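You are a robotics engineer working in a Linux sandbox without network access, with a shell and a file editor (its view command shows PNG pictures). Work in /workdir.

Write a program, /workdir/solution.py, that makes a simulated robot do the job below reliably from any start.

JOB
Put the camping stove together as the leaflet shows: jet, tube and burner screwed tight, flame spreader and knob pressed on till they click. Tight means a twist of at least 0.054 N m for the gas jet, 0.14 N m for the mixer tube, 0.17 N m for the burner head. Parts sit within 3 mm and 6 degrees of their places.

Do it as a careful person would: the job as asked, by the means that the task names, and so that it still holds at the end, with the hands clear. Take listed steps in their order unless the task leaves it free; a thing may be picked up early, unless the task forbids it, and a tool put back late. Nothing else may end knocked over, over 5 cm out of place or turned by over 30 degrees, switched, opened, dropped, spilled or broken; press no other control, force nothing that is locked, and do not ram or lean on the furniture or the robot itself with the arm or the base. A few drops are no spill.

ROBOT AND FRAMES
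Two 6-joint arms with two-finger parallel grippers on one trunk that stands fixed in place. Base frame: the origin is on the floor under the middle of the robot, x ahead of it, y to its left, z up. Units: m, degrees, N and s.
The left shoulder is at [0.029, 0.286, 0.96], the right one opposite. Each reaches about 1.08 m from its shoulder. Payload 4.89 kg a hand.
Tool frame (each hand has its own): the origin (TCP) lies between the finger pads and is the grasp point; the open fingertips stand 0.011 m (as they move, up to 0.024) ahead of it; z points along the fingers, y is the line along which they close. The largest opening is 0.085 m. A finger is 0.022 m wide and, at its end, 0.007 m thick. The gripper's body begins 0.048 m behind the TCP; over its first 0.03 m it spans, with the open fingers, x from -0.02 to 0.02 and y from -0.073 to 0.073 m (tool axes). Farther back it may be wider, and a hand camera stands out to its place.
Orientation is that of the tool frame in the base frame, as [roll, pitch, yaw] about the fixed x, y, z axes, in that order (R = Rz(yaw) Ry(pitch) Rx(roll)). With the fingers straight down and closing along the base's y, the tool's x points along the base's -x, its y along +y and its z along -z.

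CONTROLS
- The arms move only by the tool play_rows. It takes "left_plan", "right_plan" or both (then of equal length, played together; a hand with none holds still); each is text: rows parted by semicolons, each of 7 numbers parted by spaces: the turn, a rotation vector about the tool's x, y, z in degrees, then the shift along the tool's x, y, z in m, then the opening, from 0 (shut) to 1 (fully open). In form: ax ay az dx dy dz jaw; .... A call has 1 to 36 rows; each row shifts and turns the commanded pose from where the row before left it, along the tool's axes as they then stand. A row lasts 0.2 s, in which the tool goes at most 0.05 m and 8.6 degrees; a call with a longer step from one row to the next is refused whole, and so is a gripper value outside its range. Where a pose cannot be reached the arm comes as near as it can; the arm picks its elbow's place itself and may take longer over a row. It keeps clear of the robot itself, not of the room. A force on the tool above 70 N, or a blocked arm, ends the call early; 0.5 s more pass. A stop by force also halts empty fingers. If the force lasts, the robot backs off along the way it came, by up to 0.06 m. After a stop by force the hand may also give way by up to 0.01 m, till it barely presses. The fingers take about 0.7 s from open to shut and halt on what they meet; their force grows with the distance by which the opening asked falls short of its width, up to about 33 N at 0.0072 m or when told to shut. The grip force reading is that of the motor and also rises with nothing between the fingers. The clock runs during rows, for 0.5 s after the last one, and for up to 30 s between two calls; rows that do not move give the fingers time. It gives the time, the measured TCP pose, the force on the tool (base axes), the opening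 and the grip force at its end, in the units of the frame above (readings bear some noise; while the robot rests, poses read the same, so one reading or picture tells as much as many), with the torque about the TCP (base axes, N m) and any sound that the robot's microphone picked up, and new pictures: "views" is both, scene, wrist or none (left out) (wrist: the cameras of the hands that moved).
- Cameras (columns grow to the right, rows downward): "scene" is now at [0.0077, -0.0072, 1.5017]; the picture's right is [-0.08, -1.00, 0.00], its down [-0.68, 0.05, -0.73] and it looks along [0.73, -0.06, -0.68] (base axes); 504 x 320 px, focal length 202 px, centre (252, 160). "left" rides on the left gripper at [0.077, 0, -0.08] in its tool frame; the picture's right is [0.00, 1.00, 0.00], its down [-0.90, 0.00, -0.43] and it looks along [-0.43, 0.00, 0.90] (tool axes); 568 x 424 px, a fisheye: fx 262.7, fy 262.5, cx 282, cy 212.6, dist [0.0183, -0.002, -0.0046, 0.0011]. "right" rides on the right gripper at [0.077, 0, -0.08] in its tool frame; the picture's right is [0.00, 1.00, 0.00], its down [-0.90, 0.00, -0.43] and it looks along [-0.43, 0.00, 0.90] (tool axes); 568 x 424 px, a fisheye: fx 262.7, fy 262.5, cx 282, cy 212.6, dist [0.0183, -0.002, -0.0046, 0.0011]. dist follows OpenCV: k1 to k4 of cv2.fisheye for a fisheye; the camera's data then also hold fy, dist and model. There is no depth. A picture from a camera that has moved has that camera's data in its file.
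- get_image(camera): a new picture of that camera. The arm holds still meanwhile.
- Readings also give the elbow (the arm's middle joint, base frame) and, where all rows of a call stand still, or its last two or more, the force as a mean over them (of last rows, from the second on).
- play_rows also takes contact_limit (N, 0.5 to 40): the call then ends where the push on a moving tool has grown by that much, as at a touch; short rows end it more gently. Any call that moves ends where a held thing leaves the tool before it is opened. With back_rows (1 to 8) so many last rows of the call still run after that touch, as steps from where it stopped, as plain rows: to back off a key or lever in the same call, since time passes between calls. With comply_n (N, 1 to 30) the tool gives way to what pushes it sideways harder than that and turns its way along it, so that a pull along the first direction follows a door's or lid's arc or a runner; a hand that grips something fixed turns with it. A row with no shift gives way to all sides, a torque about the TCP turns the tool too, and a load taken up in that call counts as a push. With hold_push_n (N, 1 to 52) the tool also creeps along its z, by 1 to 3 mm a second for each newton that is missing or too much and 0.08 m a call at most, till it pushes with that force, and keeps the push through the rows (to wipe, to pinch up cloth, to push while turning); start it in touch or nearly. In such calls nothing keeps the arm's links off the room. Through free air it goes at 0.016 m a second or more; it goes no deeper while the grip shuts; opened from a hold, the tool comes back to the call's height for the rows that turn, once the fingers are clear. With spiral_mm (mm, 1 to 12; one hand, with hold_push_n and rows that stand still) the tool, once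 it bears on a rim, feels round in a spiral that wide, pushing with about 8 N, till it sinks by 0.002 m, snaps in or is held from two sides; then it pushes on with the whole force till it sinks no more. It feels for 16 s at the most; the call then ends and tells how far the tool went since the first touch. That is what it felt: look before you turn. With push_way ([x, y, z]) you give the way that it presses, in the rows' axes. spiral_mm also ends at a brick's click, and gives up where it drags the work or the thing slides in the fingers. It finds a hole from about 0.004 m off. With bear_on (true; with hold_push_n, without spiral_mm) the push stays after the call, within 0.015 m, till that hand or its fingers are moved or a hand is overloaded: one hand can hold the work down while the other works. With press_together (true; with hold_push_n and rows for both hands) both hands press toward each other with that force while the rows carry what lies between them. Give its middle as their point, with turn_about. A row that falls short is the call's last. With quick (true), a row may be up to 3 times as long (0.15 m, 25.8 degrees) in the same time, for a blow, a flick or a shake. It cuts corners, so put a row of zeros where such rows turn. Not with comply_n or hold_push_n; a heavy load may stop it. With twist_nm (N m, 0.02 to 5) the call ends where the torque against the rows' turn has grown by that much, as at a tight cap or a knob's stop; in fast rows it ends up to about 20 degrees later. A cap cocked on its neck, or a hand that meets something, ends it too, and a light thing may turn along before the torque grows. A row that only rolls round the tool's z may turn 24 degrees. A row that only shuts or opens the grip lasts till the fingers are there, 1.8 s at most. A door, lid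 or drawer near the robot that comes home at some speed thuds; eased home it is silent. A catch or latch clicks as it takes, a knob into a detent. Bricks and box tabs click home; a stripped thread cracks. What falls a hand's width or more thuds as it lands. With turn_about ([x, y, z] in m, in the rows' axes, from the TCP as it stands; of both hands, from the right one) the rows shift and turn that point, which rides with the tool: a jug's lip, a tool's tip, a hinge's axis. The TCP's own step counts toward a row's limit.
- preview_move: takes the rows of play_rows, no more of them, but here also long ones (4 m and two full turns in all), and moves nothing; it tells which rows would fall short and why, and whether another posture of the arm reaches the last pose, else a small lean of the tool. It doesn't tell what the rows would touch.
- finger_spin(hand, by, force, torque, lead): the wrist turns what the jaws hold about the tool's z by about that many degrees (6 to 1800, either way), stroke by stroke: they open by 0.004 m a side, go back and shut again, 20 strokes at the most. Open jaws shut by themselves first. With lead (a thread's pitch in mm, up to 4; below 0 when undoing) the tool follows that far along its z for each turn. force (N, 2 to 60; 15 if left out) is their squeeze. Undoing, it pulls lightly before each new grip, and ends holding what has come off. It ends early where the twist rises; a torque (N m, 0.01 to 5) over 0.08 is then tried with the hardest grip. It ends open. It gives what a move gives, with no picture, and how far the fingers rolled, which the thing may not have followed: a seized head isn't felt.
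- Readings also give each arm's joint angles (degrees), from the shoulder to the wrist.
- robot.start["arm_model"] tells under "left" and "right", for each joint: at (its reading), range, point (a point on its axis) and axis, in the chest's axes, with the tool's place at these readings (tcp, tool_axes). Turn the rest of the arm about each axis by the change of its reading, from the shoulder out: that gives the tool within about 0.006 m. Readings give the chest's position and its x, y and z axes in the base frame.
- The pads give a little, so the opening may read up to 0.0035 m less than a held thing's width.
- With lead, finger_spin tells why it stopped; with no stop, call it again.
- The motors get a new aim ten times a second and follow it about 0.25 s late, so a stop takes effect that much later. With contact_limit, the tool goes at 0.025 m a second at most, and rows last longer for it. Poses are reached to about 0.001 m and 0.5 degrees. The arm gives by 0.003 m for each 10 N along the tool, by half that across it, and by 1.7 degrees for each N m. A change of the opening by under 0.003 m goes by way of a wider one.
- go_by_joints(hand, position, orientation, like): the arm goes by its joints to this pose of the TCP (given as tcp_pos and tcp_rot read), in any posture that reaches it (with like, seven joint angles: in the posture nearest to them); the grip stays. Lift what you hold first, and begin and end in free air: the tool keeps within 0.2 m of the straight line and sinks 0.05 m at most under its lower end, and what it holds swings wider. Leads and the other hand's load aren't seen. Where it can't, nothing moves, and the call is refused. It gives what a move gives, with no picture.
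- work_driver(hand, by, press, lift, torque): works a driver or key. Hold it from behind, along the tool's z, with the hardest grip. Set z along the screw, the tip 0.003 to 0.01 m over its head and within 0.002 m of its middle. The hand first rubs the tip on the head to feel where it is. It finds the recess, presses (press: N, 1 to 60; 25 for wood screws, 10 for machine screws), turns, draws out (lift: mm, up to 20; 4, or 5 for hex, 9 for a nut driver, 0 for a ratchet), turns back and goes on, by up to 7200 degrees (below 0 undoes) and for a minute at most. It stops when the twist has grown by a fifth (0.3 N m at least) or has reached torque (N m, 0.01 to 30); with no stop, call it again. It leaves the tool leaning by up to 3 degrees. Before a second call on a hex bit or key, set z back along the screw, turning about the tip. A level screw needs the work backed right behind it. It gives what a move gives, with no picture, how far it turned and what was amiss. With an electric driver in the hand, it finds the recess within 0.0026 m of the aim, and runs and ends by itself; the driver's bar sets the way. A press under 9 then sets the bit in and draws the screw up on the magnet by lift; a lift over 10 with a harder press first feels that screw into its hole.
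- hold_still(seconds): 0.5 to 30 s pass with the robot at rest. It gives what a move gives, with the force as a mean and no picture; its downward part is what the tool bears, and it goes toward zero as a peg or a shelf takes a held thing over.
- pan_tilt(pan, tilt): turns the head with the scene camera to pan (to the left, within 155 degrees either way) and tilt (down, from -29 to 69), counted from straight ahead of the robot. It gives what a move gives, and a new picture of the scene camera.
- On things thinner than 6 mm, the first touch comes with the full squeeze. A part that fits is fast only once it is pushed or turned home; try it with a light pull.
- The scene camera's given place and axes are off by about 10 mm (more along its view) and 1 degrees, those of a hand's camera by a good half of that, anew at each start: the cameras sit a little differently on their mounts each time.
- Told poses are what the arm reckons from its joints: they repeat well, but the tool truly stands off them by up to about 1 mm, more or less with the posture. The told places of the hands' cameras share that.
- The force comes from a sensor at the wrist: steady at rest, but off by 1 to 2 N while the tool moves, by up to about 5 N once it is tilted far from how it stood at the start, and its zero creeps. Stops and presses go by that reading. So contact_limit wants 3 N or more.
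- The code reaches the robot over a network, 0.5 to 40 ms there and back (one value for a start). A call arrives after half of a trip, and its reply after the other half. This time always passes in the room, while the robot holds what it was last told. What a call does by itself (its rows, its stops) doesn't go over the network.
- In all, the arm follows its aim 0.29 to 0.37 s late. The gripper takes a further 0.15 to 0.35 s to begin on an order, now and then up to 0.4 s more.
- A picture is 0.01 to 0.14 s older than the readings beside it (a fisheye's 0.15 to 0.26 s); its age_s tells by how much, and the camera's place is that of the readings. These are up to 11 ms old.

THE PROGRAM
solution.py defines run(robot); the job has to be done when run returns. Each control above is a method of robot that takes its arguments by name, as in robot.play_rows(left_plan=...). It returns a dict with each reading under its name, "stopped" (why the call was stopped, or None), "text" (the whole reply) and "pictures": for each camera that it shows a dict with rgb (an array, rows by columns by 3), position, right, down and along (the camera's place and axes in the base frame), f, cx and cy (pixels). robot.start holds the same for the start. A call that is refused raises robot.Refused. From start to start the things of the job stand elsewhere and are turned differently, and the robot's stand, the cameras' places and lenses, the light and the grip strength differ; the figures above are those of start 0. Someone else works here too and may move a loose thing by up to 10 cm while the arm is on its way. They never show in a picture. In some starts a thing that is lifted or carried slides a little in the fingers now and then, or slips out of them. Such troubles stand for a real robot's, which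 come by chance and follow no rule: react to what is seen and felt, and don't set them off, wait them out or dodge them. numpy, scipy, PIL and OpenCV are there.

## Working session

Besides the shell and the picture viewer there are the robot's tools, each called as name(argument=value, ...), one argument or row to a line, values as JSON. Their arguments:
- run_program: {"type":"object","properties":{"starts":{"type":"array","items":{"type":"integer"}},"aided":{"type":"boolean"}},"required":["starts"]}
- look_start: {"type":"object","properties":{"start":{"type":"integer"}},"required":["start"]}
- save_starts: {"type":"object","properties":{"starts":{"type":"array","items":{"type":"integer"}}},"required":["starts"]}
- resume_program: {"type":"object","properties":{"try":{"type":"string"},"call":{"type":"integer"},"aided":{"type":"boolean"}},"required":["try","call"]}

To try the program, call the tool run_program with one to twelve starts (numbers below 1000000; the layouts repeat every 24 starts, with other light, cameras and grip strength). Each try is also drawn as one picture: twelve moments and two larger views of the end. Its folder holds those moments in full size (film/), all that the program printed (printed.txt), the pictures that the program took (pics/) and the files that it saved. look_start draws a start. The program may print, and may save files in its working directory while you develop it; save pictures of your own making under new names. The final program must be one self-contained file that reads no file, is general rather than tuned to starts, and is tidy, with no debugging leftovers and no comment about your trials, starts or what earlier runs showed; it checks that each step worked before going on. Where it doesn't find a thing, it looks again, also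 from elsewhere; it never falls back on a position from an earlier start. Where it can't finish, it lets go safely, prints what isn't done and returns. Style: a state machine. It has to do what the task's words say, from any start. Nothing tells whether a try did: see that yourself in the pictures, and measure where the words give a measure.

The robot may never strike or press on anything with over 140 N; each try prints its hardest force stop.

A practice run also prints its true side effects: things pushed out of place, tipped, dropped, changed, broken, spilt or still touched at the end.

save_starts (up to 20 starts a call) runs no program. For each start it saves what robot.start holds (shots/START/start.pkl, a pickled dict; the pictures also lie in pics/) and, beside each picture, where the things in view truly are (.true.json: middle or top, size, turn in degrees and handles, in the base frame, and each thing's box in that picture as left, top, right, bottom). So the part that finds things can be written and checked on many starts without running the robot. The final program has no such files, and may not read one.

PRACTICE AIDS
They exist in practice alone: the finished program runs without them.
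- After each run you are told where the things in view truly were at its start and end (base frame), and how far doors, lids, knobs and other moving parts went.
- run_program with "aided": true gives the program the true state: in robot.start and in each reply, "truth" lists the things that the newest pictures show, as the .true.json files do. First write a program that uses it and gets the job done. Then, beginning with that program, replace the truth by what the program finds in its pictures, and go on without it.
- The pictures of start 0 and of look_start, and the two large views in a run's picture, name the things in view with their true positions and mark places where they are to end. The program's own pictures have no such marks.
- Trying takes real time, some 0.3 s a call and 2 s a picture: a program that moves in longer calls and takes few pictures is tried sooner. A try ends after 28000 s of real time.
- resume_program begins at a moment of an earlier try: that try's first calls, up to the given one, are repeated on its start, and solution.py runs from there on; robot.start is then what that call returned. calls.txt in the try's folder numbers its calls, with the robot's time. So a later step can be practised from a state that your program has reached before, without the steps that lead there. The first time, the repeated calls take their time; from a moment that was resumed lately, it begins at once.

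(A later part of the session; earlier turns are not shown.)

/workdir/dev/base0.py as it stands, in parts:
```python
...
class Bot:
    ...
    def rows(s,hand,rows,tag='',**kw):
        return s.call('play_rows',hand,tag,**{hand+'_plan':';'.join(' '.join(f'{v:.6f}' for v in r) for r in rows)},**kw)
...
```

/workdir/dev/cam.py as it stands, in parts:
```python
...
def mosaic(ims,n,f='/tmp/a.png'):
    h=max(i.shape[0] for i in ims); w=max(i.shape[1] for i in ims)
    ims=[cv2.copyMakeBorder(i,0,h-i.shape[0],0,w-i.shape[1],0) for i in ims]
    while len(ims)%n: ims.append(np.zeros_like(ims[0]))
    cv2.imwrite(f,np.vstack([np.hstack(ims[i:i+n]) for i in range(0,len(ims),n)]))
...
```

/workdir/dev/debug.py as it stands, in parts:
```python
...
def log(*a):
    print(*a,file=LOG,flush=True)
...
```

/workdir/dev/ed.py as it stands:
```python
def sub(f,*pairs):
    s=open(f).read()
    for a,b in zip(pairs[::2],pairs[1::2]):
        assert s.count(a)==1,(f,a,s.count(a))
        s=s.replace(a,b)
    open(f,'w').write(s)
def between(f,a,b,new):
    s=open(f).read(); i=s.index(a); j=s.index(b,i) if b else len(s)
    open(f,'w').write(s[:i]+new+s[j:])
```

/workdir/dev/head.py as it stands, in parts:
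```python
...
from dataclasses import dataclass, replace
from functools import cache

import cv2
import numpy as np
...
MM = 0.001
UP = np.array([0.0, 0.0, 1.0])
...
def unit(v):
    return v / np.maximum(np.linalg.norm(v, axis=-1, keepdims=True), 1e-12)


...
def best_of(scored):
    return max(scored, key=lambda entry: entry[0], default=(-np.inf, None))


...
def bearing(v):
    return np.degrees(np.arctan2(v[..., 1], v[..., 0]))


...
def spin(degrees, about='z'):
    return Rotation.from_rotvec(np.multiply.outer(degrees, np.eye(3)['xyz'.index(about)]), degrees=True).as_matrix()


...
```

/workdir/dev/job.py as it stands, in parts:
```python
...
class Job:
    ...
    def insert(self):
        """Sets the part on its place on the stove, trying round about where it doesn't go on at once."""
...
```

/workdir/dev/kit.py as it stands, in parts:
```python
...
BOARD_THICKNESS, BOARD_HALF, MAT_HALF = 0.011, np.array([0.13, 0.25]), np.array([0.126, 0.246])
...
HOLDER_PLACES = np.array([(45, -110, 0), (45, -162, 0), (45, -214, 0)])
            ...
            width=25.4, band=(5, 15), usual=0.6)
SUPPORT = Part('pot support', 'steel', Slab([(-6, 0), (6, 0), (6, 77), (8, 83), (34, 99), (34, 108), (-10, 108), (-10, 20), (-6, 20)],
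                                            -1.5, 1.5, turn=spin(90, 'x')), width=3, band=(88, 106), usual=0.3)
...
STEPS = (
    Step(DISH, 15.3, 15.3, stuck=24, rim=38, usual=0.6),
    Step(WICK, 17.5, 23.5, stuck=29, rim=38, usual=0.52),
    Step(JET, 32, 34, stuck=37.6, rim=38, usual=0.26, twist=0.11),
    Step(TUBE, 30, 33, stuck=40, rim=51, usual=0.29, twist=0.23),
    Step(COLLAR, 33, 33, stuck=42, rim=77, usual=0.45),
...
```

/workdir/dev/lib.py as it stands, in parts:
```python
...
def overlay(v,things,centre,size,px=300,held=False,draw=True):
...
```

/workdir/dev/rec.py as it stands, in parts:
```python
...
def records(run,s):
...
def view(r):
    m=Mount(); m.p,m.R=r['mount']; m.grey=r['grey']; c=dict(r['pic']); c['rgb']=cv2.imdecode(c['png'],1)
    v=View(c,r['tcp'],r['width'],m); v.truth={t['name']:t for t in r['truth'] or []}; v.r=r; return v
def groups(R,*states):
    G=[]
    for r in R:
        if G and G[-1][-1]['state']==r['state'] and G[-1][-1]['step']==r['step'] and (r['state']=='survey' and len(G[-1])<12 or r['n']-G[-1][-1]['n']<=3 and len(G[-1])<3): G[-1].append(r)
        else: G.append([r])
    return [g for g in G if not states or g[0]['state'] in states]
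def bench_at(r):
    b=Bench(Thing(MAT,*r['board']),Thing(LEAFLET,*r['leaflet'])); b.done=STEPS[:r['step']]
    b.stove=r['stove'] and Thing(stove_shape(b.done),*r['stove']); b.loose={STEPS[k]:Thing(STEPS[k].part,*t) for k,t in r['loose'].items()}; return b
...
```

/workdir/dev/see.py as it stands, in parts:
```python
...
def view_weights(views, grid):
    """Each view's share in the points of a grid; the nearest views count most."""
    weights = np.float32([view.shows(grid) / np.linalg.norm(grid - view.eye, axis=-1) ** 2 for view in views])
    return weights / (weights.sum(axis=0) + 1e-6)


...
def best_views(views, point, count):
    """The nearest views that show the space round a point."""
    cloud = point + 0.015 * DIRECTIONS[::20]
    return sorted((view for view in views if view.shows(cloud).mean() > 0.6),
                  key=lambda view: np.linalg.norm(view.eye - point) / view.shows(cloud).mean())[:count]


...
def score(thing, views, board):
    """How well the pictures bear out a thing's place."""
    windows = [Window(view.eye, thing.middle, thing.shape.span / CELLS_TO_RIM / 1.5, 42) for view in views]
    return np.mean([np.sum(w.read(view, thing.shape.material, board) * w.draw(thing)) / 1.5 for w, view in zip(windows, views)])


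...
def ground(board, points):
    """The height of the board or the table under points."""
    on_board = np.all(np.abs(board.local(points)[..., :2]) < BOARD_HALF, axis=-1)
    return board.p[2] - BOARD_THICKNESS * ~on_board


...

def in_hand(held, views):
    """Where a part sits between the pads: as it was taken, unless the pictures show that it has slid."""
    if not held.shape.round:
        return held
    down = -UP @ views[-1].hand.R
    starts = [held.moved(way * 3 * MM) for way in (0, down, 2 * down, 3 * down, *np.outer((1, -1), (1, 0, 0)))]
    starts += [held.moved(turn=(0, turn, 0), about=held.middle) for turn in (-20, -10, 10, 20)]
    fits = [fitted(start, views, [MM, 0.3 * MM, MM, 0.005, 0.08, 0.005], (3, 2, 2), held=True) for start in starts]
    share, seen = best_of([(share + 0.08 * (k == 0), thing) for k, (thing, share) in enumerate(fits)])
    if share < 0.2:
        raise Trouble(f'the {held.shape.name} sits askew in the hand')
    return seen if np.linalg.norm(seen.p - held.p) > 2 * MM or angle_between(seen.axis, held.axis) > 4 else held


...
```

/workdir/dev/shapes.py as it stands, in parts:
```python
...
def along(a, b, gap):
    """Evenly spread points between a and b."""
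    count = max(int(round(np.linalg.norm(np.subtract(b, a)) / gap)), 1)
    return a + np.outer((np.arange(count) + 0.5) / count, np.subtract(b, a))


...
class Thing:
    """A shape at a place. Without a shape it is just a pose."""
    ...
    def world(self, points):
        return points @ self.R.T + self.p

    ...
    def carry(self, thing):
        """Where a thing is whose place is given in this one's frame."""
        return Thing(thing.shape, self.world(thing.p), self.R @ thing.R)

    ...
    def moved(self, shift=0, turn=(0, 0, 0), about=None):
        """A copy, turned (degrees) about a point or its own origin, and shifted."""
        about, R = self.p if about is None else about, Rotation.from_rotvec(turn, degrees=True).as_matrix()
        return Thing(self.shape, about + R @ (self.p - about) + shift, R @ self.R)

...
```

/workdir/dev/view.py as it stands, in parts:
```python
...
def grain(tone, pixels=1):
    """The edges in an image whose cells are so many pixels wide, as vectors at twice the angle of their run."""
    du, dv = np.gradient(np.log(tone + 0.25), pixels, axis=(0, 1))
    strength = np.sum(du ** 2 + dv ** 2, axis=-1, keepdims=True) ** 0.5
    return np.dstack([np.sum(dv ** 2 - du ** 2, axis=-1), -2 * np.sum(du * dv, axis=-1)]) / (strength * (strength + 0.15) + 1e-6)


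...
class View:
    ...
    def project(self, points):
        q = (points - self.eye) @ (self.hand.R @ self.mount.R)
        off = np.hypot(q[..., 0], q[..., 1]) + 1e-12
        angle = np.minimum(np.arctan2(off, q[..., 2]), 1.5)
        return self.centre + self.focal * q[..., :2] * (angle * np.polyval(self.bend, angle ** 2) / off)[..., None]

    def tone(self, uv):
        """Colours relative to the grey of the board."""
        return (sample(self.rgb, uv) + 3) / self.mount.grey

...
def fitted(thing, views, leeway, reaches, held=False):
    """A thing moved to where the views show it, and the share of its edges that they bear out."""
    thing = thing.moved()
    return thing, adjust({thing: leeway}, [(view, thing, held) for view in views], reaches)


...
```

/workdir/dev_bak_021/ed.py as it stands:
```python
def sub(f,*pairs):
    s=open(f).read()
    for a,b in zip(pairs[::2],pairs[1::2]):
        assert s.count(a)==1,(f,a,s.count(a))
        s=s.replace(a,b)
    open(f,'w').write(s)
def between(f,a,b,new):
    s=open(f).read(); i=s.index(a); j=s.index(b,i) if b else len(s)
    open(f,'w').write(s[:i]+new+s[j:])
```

run_program(
  starts=[5,6,9,10,12,14],
  aided=true,
)

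```text
start 5: the program ran to its end; ended at 260 s after 119 calls; force stops 0; side effects: none; picture: runs/022_start5/film.png
truly, at the start (base frame, m): pot support middle [0.932, -0.111, 0.805], turned 180.0 degrees; pot support middle [0.932, -0.163, 0.805], turned 180.0 degrees; pot support middle [0.932, -0.215, 0.805], turned 180.0 degrees; priming dish middle [0.733, 0.032, 0.752], turned 170.0 degrees; wick ring middle [0.94, 0.256, 0.753], turned 9.0 degrees; air collar middle [0.991, 0.058, 0.758], turned -117.0 degrees; wind guard middle [0.735, 0.2, 0.756], turned -110.0 degrees; gas jet middle [0.747, -0.076, 0.76], turned 97.0 degrees; mixer tube middle [0.831, 0.19, 0.774], turned 143.0 degrees; burner head middle [0.779, -0.133, 0.766], turned -95.0 degrees; flame spreader middle [0.722, -0.242, 0.754], turned 97.0 degrees; valve knob middle [0.988, -0.272, 0.749], turned 151.0 degrees; stove base middle [0.874, 0.0, 0.77], turned -90.0 degrees; stove kit board middle [0.875, 0.0, 0.754], turned -90.0 degrees
truly, at the end (base frame, m): pot support middle [0.949, -0.182, 0.755], turned -89.0 degrees; pot support middle [0.943, -0.176, 0.752], turned 13.0 degrees; pot support middle [0.865, -0.048, 0.763], turned 59.0 degrees; priming dish middle [0.733, 0.032, 0.752], turned 170.0 degrees; wick ring middle [0.94, 0.256, 0.753], turned 9.0 degrees; air collar middle [0.991, 0.058, 0.758], turned -117.0 degrees; wind guard middle [0.735, 0.2, 0.756], turned -110.0 degrees; gas jet middle [0.747, -0.076, 0.76], turned 96.0 degrees; mixer tube middle [0.831, 0.19, 0.774], turned 143.0 degrees; burner head middle [0.779, -0.133, 0.766], turned -95.0 degrees; flame spreader middle [0.722, -0.242, 0.754], turned 97.0 degrees;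 valve knob middle [0.988, -0.272, 0.749], turned 151.0 degrees; door middle [0.25, -0.672, 0.999], turned to 0.0 degrees (shut 0.0, open 100.0)
truly, parts that move: door turns from 0 (shut) to 100 (open) degrees: 0 at the start, 0 to 0 on the way, 0 at the end

start 6: the program ran to its end; ended at 250 s after 123 calls; force stops 0; side effects: none; picture: runs/022_start6/film.png
truly, at the start (base frame, m): pot support middle [0.882, -0.111, 0.805], turned 180.0 degrees; pot support middle [0.882, -0.163, 0.805], turned 180.0 degrees; pot support middle [0.882, -0.215, 0.805], turned 180.0 degrees; priming dish middle [0.84, 0.329, 0.744], turned -170.0 degrees; wick ring middle [0.675, 0.2, 0.745], turned -70.0 degrees; air collar middle [0.688, 0.137, 0.754], turned -83.0 degrees; wind guard middle [0.805, 0.164, 0.76], turned 103.0 degrees; gas jet middle [0.854, 0.257, 0.749], turned 51.0 degrees; mixer tube middle [0.768, 0.289, 0.751], turned -32.0 degrees; burner head middle [0.704, -0.149, 0.766], turned 159.0 degrees; flame spreader middle [0.798, -0.287, 0.751], turned 142.0 degrees; valve knob middle [0.824, -0.187, 0.76], turned 89.0 degrees; stove base middle [0.824, 0.0, 0.77], turned -90.0 degrees; stove kit board middle [0.825, 0.0, 0.754], turned -90.0 degrees
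truly, at the end (base frame, m): pot support middle [0.972, -0.072, 0.748], turned 6.0 degrees; pot support middle [0.929, -0.058, 0.758], turned 2.0 degrees; pot support middle [0.824, 0.004, 0.774], turned -172.0 degrees; priming dish middle [0.84, 0.329, 0.744], turned -170.0 degrees; wick ring middle [0.675, 0.2, 0.745], turned -70.0 degrees; air collar middle [0.688, 0.137, 0.754], turned -83.0 degrees; wind guard middle [0.805, 0.164, 0.76], turned 103.0 degrees; gas jet middle [0.854, 0.257, 0.749], turned 51.0 degrees; mixer tube middle [0.768, 0.289, 0.751], turned -32.0 degrees; burner head middle [0.704, -0.149, 0.766], turned 159.0 degrees; flame spreader middle [0.798, -0.287, 0.751], turned 142.0 degrees; valve knob middle [0.824, -0.187, 0.76], turned 89.0 degrees; door middle [0.2, -0.672, 0.999], turned to 0.0 degrees (shut 0.0, open 100.0)
truly, parts that move: door turns from 0 (shut) to 100 (open) degrees: 0 at the start, 0 to 0 on the way, 0 at the end

start 9: the program ran to its end; ended at 229 s after 119 calls; force stops 0; side effects: none; picture: runs/022_start9/film.png
truly, at the start (base frame, m): pot support middle [0.882, -0.111, 0.805], turned 180.0 degrees; pot support middle [0.882, -0.163, 0.805], turned 180.0 degrees; pot support middle [0.882, -0.215, 0.805], turned 180.0 degrees; priming dish middle [0.731, 0.26, 0.752], turned -169.0 degrees; wick ring middle [0.662, -0.183, 0.745], turned -147.0 degrees; air collar middle [0.835, 0.109, 0.758], turned 169.0 degrees; wind guard middle [0.9, 0.125, 0.76], turned -90.0 degrees; gas jet middle [0.685, 0.088, 0.746], turned -92.0 degrees; mixer tube middle [0.652, 0.191, 0.763], turned 115.0 degrees; burner head middle [0.802, -0.131, 0.766], turned 69.0 degrees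; flame spreader middle [0.787, -0.263, 0.751], turned -1.0 degrees; valve knob middle [0.655, -0.003, 0.749], turned 108.0 degrees; stove base middle [0.824, 0.0, 0.77], turned -90.0 degrees; stove kit board middle [0.825, 0.0, 0.754], turned -90.0 degrees
truly, at the end (base frame, m): pot support middle [0.843, -0.062, 0.752], turned 126.0 degrees; pot support middle [0.861, -0.24, 0.752], turned -108.0 degrees; pot support middle [0.734, -0.06, 0.752], turned -32.0 degrees; priming dish middle [0.731, 0.26, 0.752], turned -169.0 degrees; wick ring middle [0.662, -0.183, 0.745], turned -147.0 degrees; air collar middle [0.835, 0.109, 0.758], turned 169.0 degrees; wind guard middle [0.9, 0.125, 0.76], turned -90.0 degrees; gas jet middle [0.685, 0.088, 0.746], turned -92.0 degrees; mixer tube middle [0.652, 0.191, 0.763], turned 115.0 degrees; burner head middle [0.803, -0.132, 0.766], turned 69.0 degrees; flame spreader middle [0.787, -0.263, 0.751], turned -1.0 degrees; valve knob middle [0.655, -0.003, 0.749], turned 108.0 degrees; door middle [0.2, -0.672, 0.999], turned to 0.0 degrees (shut 0.0, open 100.0)
truly, parts that move: door turns from 0 (shut) to 100 (open) degrees: 0 at the start, 0 to 0 on the way, 0 at the end

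start 10: the program ran to its end; ended at 243 s after 120 calls; force stops 0; side effects: none; picture: runs/022_start10/film.png
truly, at the start (base frame, m): pot support middle [0.832, -0.211, 0.805], turned 180.0 degrees; pot support middle [0.832, -0.263, 0.805], turned 180.0 degrees; pot support middle [0.832, -0.315, 0.805], turned 180.0 degrees; priming dish middle [0.617, -0.137, 0.744], turned 2.0 degrees; wick ring middle [0.773, 0.201, 0.745], turned -87.0 degrees; air collar middle [0.89, -0.101, 0.758], turned 0.0 degrees; wind guard middle [0.693, 0.199, 0.749], turned -37.0 degrees; gas jet middle [0.632, -0.001, 0.746], turned 88.0 degrees; mixer tube middle [0.901, -0.238, 0.774], turned 42.0 degrees; burner head middle [0.763, -0.233, 0.766], turned 56.0 degrees; flame spreader middle [0.668, -0.333, 0.762], turned -45.0 degrees; valve knob middle [0.743, -0.334, 0.76], turned -54.0 degrees; stove base middle [0.774, -0.1, 0.77], turned -90.0 degrees; stove kit board middle [0.775, -0.1, 0.754], turned -90.0 degrees
truly, at the end (base frame, m): pot support middle [0.872, -0.324, 0.752], turned 151.0 degrees; pot support middle [0.767, -0.327, 0.752], turned -26.0 degrees; pot support middle [0.777, -0.091, 0.768], turned 152.0 degrees; priming dish middle [0.617, -0.137, 0.744], turned 2.0 degrees; wick ring middle [0.773, 0.201, 0.745], turned -87.0 degrees; air collar middle [0.89, -0.101, 0.758], turned 0.0 degrees; wind guard middle [0.693, 0.199, 0.749], turned -37.0 degrees; gas jet middle [0.632, -0.001, 0.746], turned 88.0 degrees; mixer tube middle [0.901, -0.238, 0.774], turned 42.0 degrees; burner head middle [0.763, -0.233, 0.766], turned 56.0 degrees; flame spreader middle [0.659, -0.335, 0.761], turned -34.0 degrees

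start 12: the program ran to its end; ended at 247 s after 121 calls; force stops 0; side effects: st spreader on the floor; picture: runs/022_start12/film.png
truly, at the start (base frame, m): pot support middle [0.882, -0.161, 0.805], turned 180.0 degrees; pot support middle [0.882, -0.213, 0.805], turned 180.0 degrees; pot support middle [0.882, -0.265, 0.805], turned 180.0 degrees; priming dish middle [0.695, 0.274, 0.744], turned -64.0 degrees; wick ring middle [0.675, 0.036, 0.745], turned -19.0 degrees; air collar middle [0.687, 0.11, 0.754], turned 120.0 degrees; wind guard middle [0.86, 0.082, 0.76], turned 104.0 degrees; gas jet middle [0.76, 0.195, 0.76], turned 176.0 degrees; mixer tube middle [0.861, 0.158, 0.774], turned 82.0 degrees; burner head middle [0.799, -0.338, 0.755], turned 128.0 degrees; flame spreader middle [0.653, -0.118, 0.751], turned -139.0 degrees; valve knob middle [0.947, -0.193, 0.76], turned 98.0 degrees; stove base middle [0.824, -0.05, 0.77], turned -90.0 degrees; stove kit board middle [0.825, -0.05, 0.754], turned -90.0 degrees
truly, at the end (base frame, m): pot support middle [0.983, -0.232, 0.766], turned 179.0 degrees; pot support middle [0.872, -0.359, 0.741], turned 91.0 degrees; pot support middle [0.691, -0.071, 0.752], turned -5.0 degrees; priming dish middle [0.695, 0.274, 0.744], turned -64.0 degrees; wick ring middle [0.675, 0.036, 0.745], turned -19.0 degrees; air collar middle [0.687, 0.11, 0.754], turned 120.0 degrees; wind guard middle [0.86, 0.082, 0.76], turned 104.0 degrees; gas jet middle [0.76, 0.195, 0.76], turned 176.0 degrees; mixer tube middle [0.861, 0.158, 0.774], turned 82.0 degrees; burner head middle [0.799, -0.338, 0.755], turned 128.0 degrees; flame spreader middle [0.221, 0.104, 0.021], turned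 -82.0 degrees; door middle [0.2, -0.722, 0.999], turned to 0.0 degrees (shut 0.0, open 100.0)
truly, parts that move: door turns from 0 (shut) to 100 (open) degrees: 0 at the start, 0 to 0 on the way, 0 at the end

start 14: the program ran to its end; ended at 241 s after 120 calls; force stops 0; side effects: none; picture: runs/022_start14/film.png
truly, at the start (base frame, m): pot support middle [0.832, -0.111, 0.805], turned 180.0 degrees; pot support middle [0.832, -0.163, 0.805], turned 180.0 degrees; pot support middle [0.832, -0.215, 0.805], turned 180.0 degrees; priming dish middle [0.616, 0.007, 0.744], turned 97.0 degrees; wick ring middle [0.79, 0.304, 0.745], turned -179.0 degrees; air collar middle [0.639, 0.069, 0.755], turned 121.0 degrees; wind guard middle [0.658, 0.293, 0.749], turned 146.0 degrees; gas jet middle [0.717, 0.295, 0.746], turned 22.0 degrees; mixer tube middle [0.873, 0.112, 0.774], turned 117.0 degrees; burner head middle [0.913, -0.265, 0.757], turned 159.0 degrees; flame spreader middle [0.666, -0.223, 0.762], turned -114.0 degrees; stove base middle [0.774, 0.0, 0.77], turned -90.0 degrees; stove kit board middle [0.775, 0.0, 0.754], turned -90.0 degrees
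truly, at the end (base frame, m): pot support middle [0.856, -0.108, 0.76], turned 94.0 degrees; pot support middle [0.857, -0.155, 0.752], turned -178.0 degrees; pot support middle [0.836, 0.01, 0.752], turned 74.0 degrees; priming dish middle [0.616, 0.007, 0.744], turned 97.0 degrees; wick ring middle [0.79, 0.304, 0.745], turned -179.0 degrees; air collar middle [0.639, 0.069, 0.755], turned 121.0 degrees; wind guard middle [0.658, 0.293, 0.749], turned 146.0 degrees; gas jet middle [0.717, 0.295, 0.746], turned 22.0 degrees; mixer tube middle [0.873, 0.112, 0.774], turned 118.0 degrees; burner head middle [0.913, -0.265, 0.757], turned 159.0 degrees; flame spreader middle [0.666, -0.223, 0.762], turned -114.0 degrees; valve knob middle [0.903, -0.045, 0.76], turned 105.0 degrees; door middle [0.15, -0.672, 0.999], turned to 0.0 degrees (shut 0.0, open 100.0)
truly, parts that move: door turns from 0 (shut) to 100 (open) degrees: 0 at the start, 0 to 0 on the way, 0 at the end
```

```bash
cd /workdir/dev; export OMP_NUM_THREADS=1 OPENBLAS_NUM_THREADS=1; cat > f1.py <<'E'
from rec import *
ims=[]
for s in (5,6,9,10,12,14):
    R=records(22,s); G={}
    for r in R:
        if r['state'].startswith('close'): G.setdefault(r['state'],[]).append(r)
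    T=[eval(l) for l in open(f'/workdir/runs/022_start{s}/log.txt') if l.startswith('{')]
    for (k,g),t in zip(G.items(),T):
        print(s,k,t['centre'],t['tilt'],end='; '); v=view(g[1]); ims.append(overlay(v,[],t['centre'],.15,260))
    if s==12: print('\n',[(r['n'],r['state'],t['centre']) for r in R for t in r['truth'] if t['name']=='flame spreader'][-4:])
mosaic(ims,6)
E
python f1.py; grep -n -E 'thud|TROUBLE' ../runs/022_start12/log.txt | cut -c1-220
```

```text
5 close0 [0.949, -0.182, 0.755] 93; 5 close1 [0.943, -0.176, 0.752] 90; 5 close2 [0.865, -0.048, 0.763] 101; 6 close0 [0.972, -0.072, 0.748] 88; 6 close1 [0.929, -0.058, 0.758] 86; 6 close2 [0.824, 0.004, 0.774] 77; 9 close0 [0.843, -0.062, 0.752] 90; 9 close1 [0.861, -0.24, 0.752] 90; 9 close2 [0.734, -0.06, 0.752] 90; 10 close0 [0.872, -0.324, 0.752] 90; 10 close1 [0.767, -0.327, 0.752] 90; 10 close2 [0.777, -0.091, 0.768] 90; 12 close0 [0.983, -0.232, 0.766] 95; 12 close1 [0.872, -0.359, 0.741] 90; 12 close2 [0.691, -0.071, 0.752] 90; 
 [(113, 'close1', [0.221, 0.104, 0.021]), (116, 'close2', [0.221, 0.104, 0.021]), (118, 'close2', [0.221, 0.104, 0.021]), (120, 'close2', [0.221, 0.104, 0.021])]
14 close0 [0.856, -0.108, 0.76] 74; 14 close1 [0.857, -0.155, 0.752] 90; 14 close2 [0.836, 0.01, 0.752] 90; 39:  #45 R 109.2 n3  p=0.8095,-0.037,0.9498 r=-174.3,0.0,-14.9 F=-0.7,0.5,0.2 Tz=0.0 w=0.0501  heard: thud
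51:  #56 R 132.6 n3  p=0.8413,-0.2615,0.9237 r=-176.1,0.1,77.0 F=-0.6,-0.1,-0.6 Tz=-0.01 w=0.0501  heard: thud
```

View /tmp/a.png

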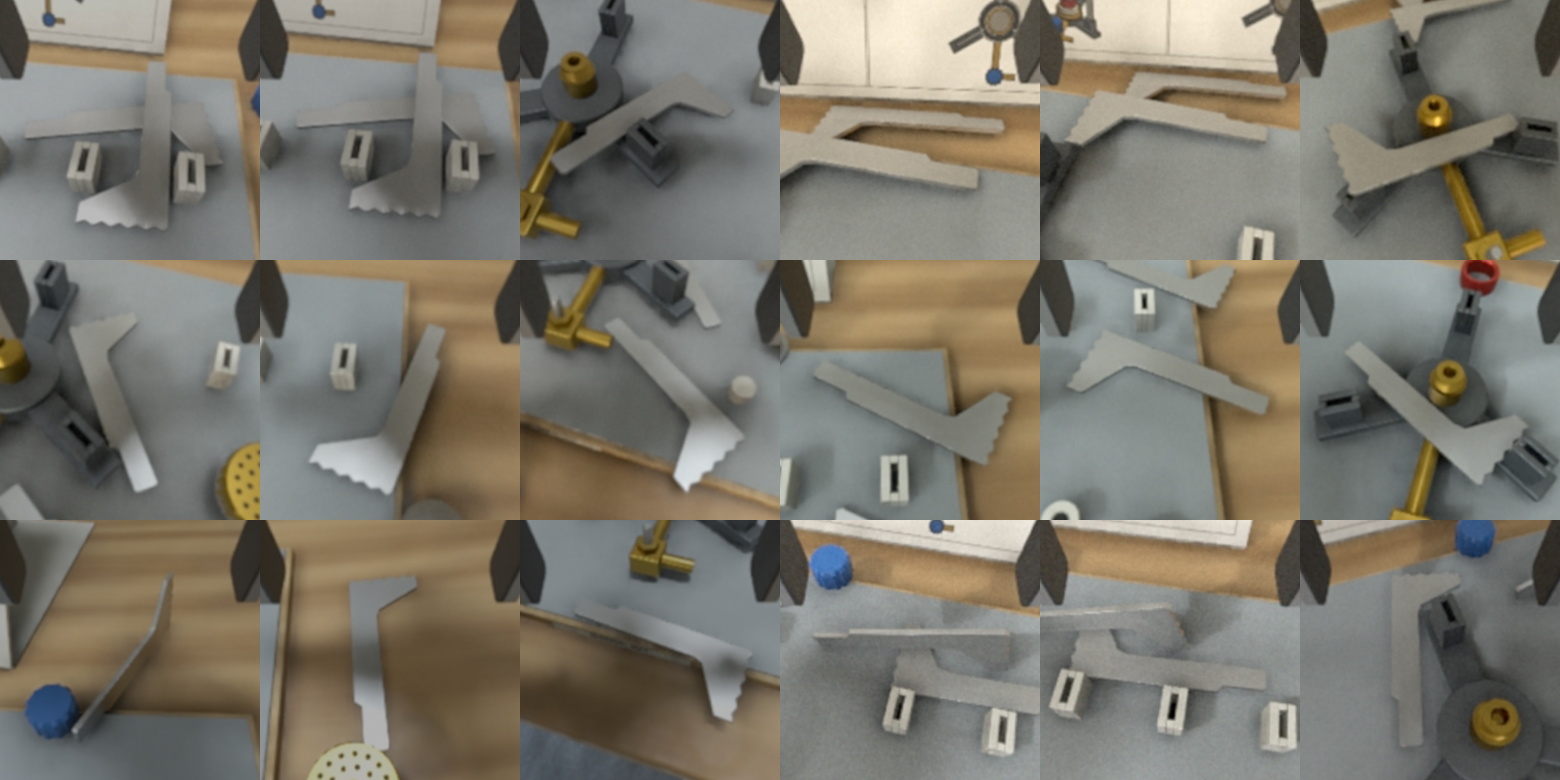

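```bash
cd /workdir/dev; export OMP_NUM_THREADS=1 OPENBLAS_NUM_THREADS=1; cat >> rec.py <<'E'
def fallen(s,run=22):
    R=records(run,s); G={}
    for r in R: G.setdefault(r['state'],[]).append(r)
    T=[eval(l) for l in open(f'/workdir/runs/{run:03d}_start{s}/log.txt') if l.startswith('{')]
    return G,T
E
cat > f1.py <<'E'
from rec import *
ims=[]
for s,k in ((10,1),(12,1)):
    G,T=fallen(s); V=[view(r) for r in G[f'close{k}']]; t=T[k]; b=bench_at(V[0].r); print(t); best=[]
    for yaw in (0,90,180,270):
      for fl in (90,-90):
        R=spin(t['yaw']+yaw)@spin(fl,'x'); p=np.array(t['centre'])-R@[.012,0,.054]; p[2]=ground(b.board,p+R@[.012,0,.054])+.0015
        f,sh=fitted(Thing(SUPPORT,p,R),V,[.003,.003,.001,.01,.01,.05],(6,4,3,2,2)); best.append((sh,f))
    sh,f=best_of(best); print(sh,f.p,f.R)
    x,z=np.meshgrid(np.arange(-15,40,.125),np.arange(-5,115,.125),indexing='ij'); P=f.world(np.stack([x,0*x+1.5*np.sign(f.R[2,1]),z],-1)*MM)
    im=np.mean([cv2.remap(v.rgb,v.project(P).astype(np.float32),None,cv2.INTER_CUBIC) for v in V],0)[...,::-1]; im=np.ascontiguousarray(np.clip((im-im.mean())*2.2+128,0,255).astype(np.uint8))
    o=SUPPORT.outline/MM; cv2.polylines(im,[np.int32(np.c_[(o[:,1]+5)*8,(o[:,0]+15)*8])],True,(255,0,255),1); ims.append(im)
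cv2.imwrite('/tmp/a.png',np.vstack(ims))
E
python f1.py
```

```text
{'name': 'pot support', 'centre': [0.767, -0.327, 0.752], 'size': [0.044, 0.003, 0.108], 'yaw': -26.0, 'tilt': 90, 'foot_top_z': [0.751, 0.754]}
0.4339014656772825 [ 0.75 -0.38  0.75] [[-0.9   0.    0.44]
 [ 0.44  0.    0.9 ]
 [ 0.    1.   -0.  ]]
{'name': 'pot support', 'centre': [0.872, -0.359, 0.741], 'size': [0.044, 0.003, 0.108], 'yaw': 91.0, 'tilt': 90, 'foot_top_z': [0.74, 0.743]}
0.46295904607242083 [ 0.82 -0.35  0.74] [[ 0.01 -0.01  1.  ]
 [-1.    0.    0.01]
 [-0.   -1.   -0.01]]
```

View /tmp/a.png

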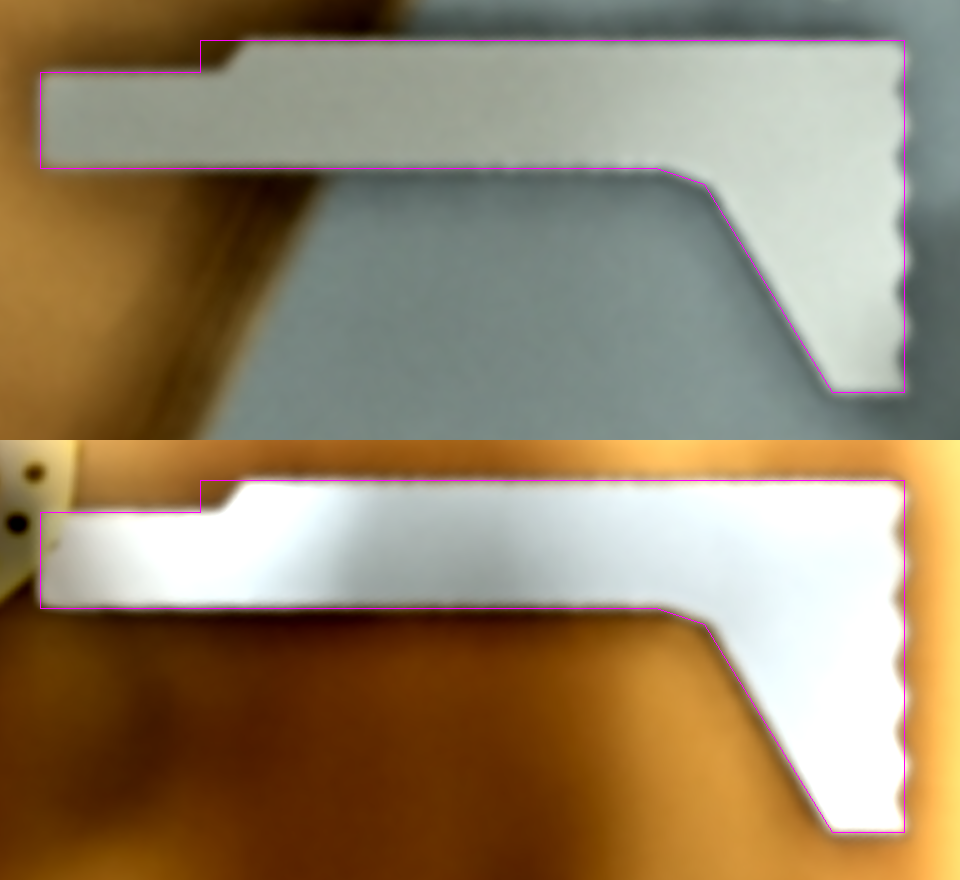

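```bash
cd /workdir/dev; export OMP_NUM_THREADS=1 OPENBLAS_NUM_THREADS=1; python - <<'E'
from ed import *
sub('kit.py','(-10, 108), (-10, 20), (-6, 20)]','(-10, 108), (-10, 25.5), (-6, 23)]')
sub('see.py','def in_hand(held, views):','''def fallen_supports(views, board, spot, reach):
    """Likely places of supports that lie within reach (x, y) of a spot, flat or propped up."""
    cell, rise, margin, ways = 2 * MM, 3 * MM, 32, np.exp(2j * np.pi * np.arange(12) / 12)
    size = np.int32(2 * np.array(reach) / cell)
    corner = np.append(spot[:2] - reach, board.p[2] - BOARD_THICKNESS + rise / 2)
    grid = corner + np.moveaxis(np.mgrid[-margin:size[0] + margin, -margin:size[1] + margin, 0:1], 0, -1)[:, :, 0] * cell
    layers = []
    for level in (grid + k * rise * UP for k in range(22)):
        edges = sum(weight[..., None] * grain(view.tone(view.project(level))) for weight, view in zip(view_weights(views, level), views))
        edges = cv2.GaussianBlur(np.float32(edges), (0, 0), 0.9)
        layers.append([np.minimum(edges @ np.float32([way.real, way.imag]), 0.25) for way in ways])
    sides = SUPPORT.solids[0].sides
    rim = np.insert(np.vstack([along(a, b, 7) for a, b in sides]), 1, 0, axis=1) * MM - SUPPORT.middle
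    runs = np.insert(np.vstack([np.tile(b - a, (len(along(a, b, 7)), 1)) for a, b in sides]), 1, 0, axis=1)
    best, which, tried = np.full(size, -np.inf), np.zeros(size, int), []
    for yaw, pitch, roll in product(range(0, 360, 5), range(74, 107, 8), (0, 45, 70, 90, 110, 135, 180, 225, 250, 270, 290, 315)):
        R = spin(yaw) @ spin(pitch, 'y') @ spin(roll)
        points, run = rim @ R.T, unit(runs @ R.T)
        heights, level = points[:, 2] - points[:, 2].min(), np.abs(run[:, 2]) < 0.6
        marks = np.int32(np.round(np.column_stack([heights / rise, bearing(run) / 15, points[:, :2] / cell + margin])))[level]
        for lowest in range(9) if pitch == 90 and roll % 180 == 90 else (0, 4):
            total = sum(layers[min(lowest + k, 21)][way % 12][i:i + size[0], j:j + size[1]] for k, way, i, j in marks)
            better = total > best
            best[better], which[better] = total[better], len(tried)
            tried.append((lowest * rise - points[:, 2].min(), R))
    found = []
    while len(found) < 30 and best.max() > 0:
        i, j = np.unravel_index(best.argmax(), size)
        height, R = tried[which[i, j]]
        found.append(Thing(SUPPORT, corner + (i * cell, j * cell, height) - R @ SUPPORT.middle, R))
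        found[-1].value = best.max() / len(rim)
        best[max(i - 3, 0):i + 4, max(j - 3, 0):j + 4] = 0
    return found


def in_hand(held, views):''')
sub('head.py','from functools import cache\n','from functools import cache\nfrom itertools import product\n')
E
cat > f2.py <<'E'
from rec import *
for s in map(int,sys.argv[1:]):
    G,T=fallen(s); V=[view(r) for r in G['after']]; b=bench_at(V[0].r); t0=time.time()
    F=fallen_supports(V,b.board,b.board.p,(.22,.42)); print(s,round(time.time()-t0),[(t['tilt'],t['centre'][2]) for t in T]); rows=[]
    for k,t in enumerate(F):
        W=best_views(V,t.middle,6)
        f,sh=fitted(t,W,[.003]*3+[.05]*3,(4,3,2,2)); c=f.world(np.array([.012,0,.054])); e=[np.linalg.norm(c-x['centre'])*1000 for x in T]
        rows.append((sh,k,t.value,score(f,W,b.board),np.argmin(e),min(e)))
    for r in sorted(rows,reverse=True)[:7]: print('   sh%.2f rank %d v%.3f sc%.2f T%d e%.1f'%r)
E
time (python f2.py 5 6 9 > /tmp/o0 2>&1 & python f2.py 10 12 14 > /tmp/o1 2>&1; wait); cat /tmp/o0 /tmp/o1
```

```text
5 34 [(93, 0.755), (90, 0.752), (101, 0.763)]
   sh0.35 rank 8 v0.195 sc0.15 T2 e253.6
   sh0.34 rank 7 v0.195 sc0.15 T2 e246.1
   sh0.29 rank 23 v0.195 sc0.12 T2 e239.4
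   sh0.29 rank 6 v0.195 sc0.15 T2 e238.5
   sh0.28 rank 20 v0.195 sc0.17 T2 e262.7
   sh0.28 rank 21 v0.195 sc0.14 T2 e179.5
   sh0.26 rank 12 v0.195 sc0.19 T2 e217.6
6 32 [(88, 0.748), (86, 0.758), (77, 0.774)]
   sh0.35 rank 0 v0.208 sc0.24 T0 e0.6
   sh0.34 rank 24 v0.195 sc0.18 T1 e119.5
   sh0.33 rank 2 v0.201 sc0.28 T2 e0.7
   sh0.33 rank 8 v0.195 sc0.17 T2 e203.2
   sh0.33 rank 23 v0.195 sc0.18 T1 e112.7
   sh0.32 rank 9 v0.195 sc0.17 T2 e214.6
   sh0.32 rank 7 v0.195 sc0.18 T2 e194.4
9 36 [(90, 0.752), (90, 0.752), (90, 0.752)]
   sh0.37 rank 1 v0.229 sc0.14 T2 e0.8
   sh0.35 rank 0 v0.231 sc0.23 T1 e0.7
   sh0.33 rank 21 v0.195 sc0.15 T0 e157.3
   sh0.32 rank 27 v0.195 sc0.17 T0 e156.1
   sh0.32 rank 2 v0.219 sc0.12 T0 e0.7
   sh0.32 rank 22 v0.195 sc0.16 T0 e159.4
   sh0.32 rank 19 v0.195 sc0.15 T0 e160.9
10 35 [(90, 0.752), (90, 0.752), (90, 0.768)]
   sh0.43 rank 1 v0.227 sc0.26 T2 e0.9
   sh0.40 rank 2 v0.224 sc0.23 T0 e0.5
   sh0.39 rank 0 v0.238 sc0.21 T1 e0.7
   sh0.37 rank 15 v0.195 sc0.15 T2 e163.2
   sh0.35 rank 8 v0.195 sc0.16 T2 e177.2
   sh0.35 rank 4 v0.195 sc0.16 T2 e165.2
   sh0.34 rank 3 v0.195 sc0.15 T2 e171.1
12 32 [(95, 0.766), (90, 0.741), (90, 0.752)]
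   sh0.45 rank 1 v0.228 sc0.29 T1 e1.0
   sh0.43 rank 0 v0.243 sc0.26 T2 e0.8
   sh0.37 rank 4 v0.195 sc0.17 T0 e137.1
   sh0.36 rank 5 v0.195 sc0.16 T0 e143.6
   sh0.35 rank 6 v0.195 sc0.16 T0 e153.1
   sh0.34 rank 13 v0.195 sc0.15 T0 e234.8
   sh0.33 rank 14 v0.195 sc0.15 T0 e242.6
14 32 [(74, 0.76), (90, 0.752), (90, 0.752)]
   sh0.39 rank 13 v0.195 sc0.15 T2 e189.9
   sh0.36 rank 5 v0.195 sc0.14 T2 e182.8
   sh0.36 rank 21 v0.195 sc0.15 T2 e178.1
   sh0.35 rank 23 v0.195 sc0.16 T0 e90.2
   sh0.34 rank 28 v0.195 sc0.17 T2 e110.4
   sh0.33 rank 16 v0.195 sc0.16 T0 e86.6
   sh0.33 rank 18 v0.195 sc0.15 T0 e93.3
real	1m49.821s
user	3m20.185s
sys	0m15.177s
```

```bash
cd /workdir/dev; export OMP_NUM_THREADS=1 OPENBLAS_NUM_THREADS=1; python - <<'E'
from ed import *
sub('see.py','(0, 45, 70, 90, 110, 135, 180, 225, 250, 270, 290, 315)','(65, 90, 115, 245, 270, 295)')
E
sed -i 's/\[:7\]/[:5]/' f2.py
time (python f2.py 5 6 9 > /tmp/o0 2>&1 & python f2.py 10 12 14 > /tmp/o1 2>&1; wait); cat /tmp/o0 /tmp/o1
```

```text
5 28 [(93, 0.755), (90, 0.752), (101, 0.763)]
   sh0.37 rank 0 v0.193 sc0.23 T2 e0.6
   sh0.33 rank 29 v0.170 sc0.14 T2 e180.9
   sh0.30 rank 1 v0.189 sc0.15 T0 e1.7
   sh0.29 rank 13 v0.176 sc0.07 T2 e272.1
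   sh0.28 rank 11 v0.177 sc0.10 T2 e138.2
6 27 [(88, 0.748), (86, 0.758), (77, 0.774)]
   sh0.34 rank 0 v0.217 sc0.24 T0 e1.0
   sh0.33 rank 2 v0.201 sc0.28 T2 e0.7
   sh0.32 rank 3 v0.196 sc0.27 T1 e5.5
   sh0.27 rank 19 v0.177 sc0.11 T2 e240.0
   sh0.27 rank 24 v0.176 sc0.27 T1 e8.2
9 26 [(90, 0.752), (90, 0.752), (90, 0.752)]
   sh0.37 rank 1 v0.229 sc0.14 T2 e0.8
   sh0.35 rank 0 v0.231 sc0.23 T1 e0.7
   sh0.32 rank 2 v0.219 sc0.12 T0 e0.7
   sh0.21 rank 14 v0.182 sc0.07 T0 e252.5
   sh0.21 rank 7 v0.186 sc0.19 T1 e9.4
10 25 [(90, 0.752), (90, 0.752), (90, 0.768)]
   sh0.43 rank 1 v0.227 sc0.26 T2 e0.9
   sh0.40 rank 2 v0.224 sc0.23 T0 e0.5
   sh0.39 rank 0 v0.238 sc0.21 T1 e0.7
   sh0.36 rank 3 v0.188 sc0.21 T0 e0.9
   sh0.26 rank 19 v0.167 sc0.20 T0 e6.3
12 26 [(95, 0.766), (90, 0.741), (90, 0.752)]
   sh0.45 rank 2 v0.191 sc0.29 T1 e1.2
   sh0.45 rank 1 v0.228 sc0.29 T1 e1.0
   sh0.43 rank 0 v0.243 sc0.26 T2 e0.8
   sh0.29 rank 21 v0.167 sc0.23 T2 e4.1
   sh0.28 rank 20 v0.167 sc0.13 T0 e444.0
14 27 [(74, 0.76), (90, 0.752), (90, 0.752)]
   sh0.29 rank 0 v0.201 sc0.17 T2 e1.0
   sh0.22 rank 11 v0.164 sc0.12 T1 e91.7
   sh0.20 rank 23 v0.161 sc0.10 T1 e27.2
   sh0.20 rank 10 v0.164 sc0.11 T1 e81.1
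   sh0.17 rank 21 v0.162 sc0.08 T2 e296.8
real	1m29.718s
user	2m38.366s
sys	0m15.363s
```

```bash
cd /workdir/dev; export OMP_NUM_THREADS=1 OPENBLAS_NUM_THREADS=1; cat > f3.py <<'E'
from rec import *
def st(t,V,b):
    f,sh=fitted(t,V,[0.5*MM]*3+[0.04]*3,(8,5,3,2,2))
    tries=[fitted(t.moved(turn=t.R[:,0]*a),V,[0.4*MM]*3+[0.03]*3,(3,2,2)) for a in (-4,-2,0,2,4)]; g,s2=max(tries,key=lambda x:x[1])
    return '%.2f/%.2f/%.2f'%(sh,s2,score(g,V,b.board))
if sys.argv[1]=='0':
  for s in (5,6,9,10,12,14):
    G,T=fallen(s); b=bench_at(G['after'][0]); line=f'{s}'
    for key in ('survey','after'):
        V=[view(r) for r in G[key]]; line+=' '+key
        for p in HOLDER_PLACES:
            t=b.board.carry(Thing(SUPPORT,p*MM)); W=best_views(V,t.middle,6); line+=' '+st(t,W,b)
            if key=='survey' and p[1]==-162: line+=' (rev '+st(t.moved(turn=180*UP),W,b)+')'
    print(line,flush=True)
else:
  for run,s in [(21,s) for s in (3,7,26,28,32,46)]+[(20,1),(20,11)]:
    line=f'{s}'
    for g in groups(records(run,s),'inspect'):
        if g[0]['step']<9: continue
        b=bench_at(g[0]); V=[view(r) for r in g]; line+=f" #{g[0]['n']} "+st(b.loose[STEPS[g[0]['step']]],V,b)
    print(line,flush=True)
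E
time (python f3.py 0 > /tmp/o0 2>&1 & python f3.py 1 > /tmp/o1 2>&1; wait); cat /tmp/o0 /tmp/o1
```

```text
5 survey 0.33/0.33/0.13 0.32/0.32/0.12 (rev 0.16/0.12/0.07) 0.31/0.30/0.16 after 0.08/0.09/0.00 0.09/0.09/-0.01 0.09/0.10/-0.01
6 survey 0.30/0.30/0.16 0.26/0.26/0.11 (rev 0.14/0.11/0.06) 0.33/0.33/0.11 after 0.09/0.09/-0.02 0.11/0.11/-0.01 0.09/0.10/-0.01
9 survey 0.30/0.30/0.14 0.26/0.25/0.11 (rev 0.15/0.10/0.06) 0.25/0.23/0.10 after 0.07/0.07/-0.01 0.08/0.08/-0.01 0.07/0.07/-0.01
10 survey 0.37/0.38/0.11 0.38/0.38/0.12 (rev 0.15/0.12/0.05) 0.33/0.32/0.17 after 0.10/0.10/0.01 0.08/0.08/-0.02 0.09/0.10/-0.00
12 survey 0.26/0.25/0.12 0.31/0.30/0.09 (rev 0.18/0.09/0.05) 0.37/0.37/0.13 after 0.10/0.09/-0.00 0.05/0.06/-0.02 0.07/0.08/-0.01
14 survey 0.31/0.32/0.13 0.36/0.34/0.11 (rev 0.10/0.13/0.05) 0.37/0.37/0.15 after 0.13/0.12/-0.01 0.12/0.12/-0.01 0.13/0.14/0.00
3 #1008 0.19/0.28/0.17 #1031 0.31/0.30/0.17 #1064 0.24/0.37/0.14 #1100 0.16/0.29/0.14
7 #513 0.14/0.25/0.15 #548 0.15/0.26/0.11 #583 0.15/0.26/0.10
26 #580 0.12/0.25/0.09 #608 0.23/0.13/0.11 #644 0.14/0.24/0.12 #677 0.12/0.23/0.13 #717 0.14/0.23/0.13
28 #697 0.20/0.36/0.10 #720 0.21/0.34/0.11 #754 0.18/0.35/0.14 #790 0.16/0.34/0.15
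32 #548 0.18/0.32/0.14 #574 0.22/0.36/0.11 #610 0.19/0.37/0.11 #645 0.17/0.37/0.10
46 #895 0.20/0.34/0.09 #928 0.19/0.29/0.16 #963 0.16/0.32/0.10
1 #531 0.14/0.33/0.09 #566 0.18/0.34/0.15 #601 0.16/0.30/0.12
11 #575 0.16/0.40/0.12 #610 0.19/0.34/0.16 #645 0.14/0.35/0.10
real	0m11.438s
user	0m18.054s
sys	0m0.411s
```

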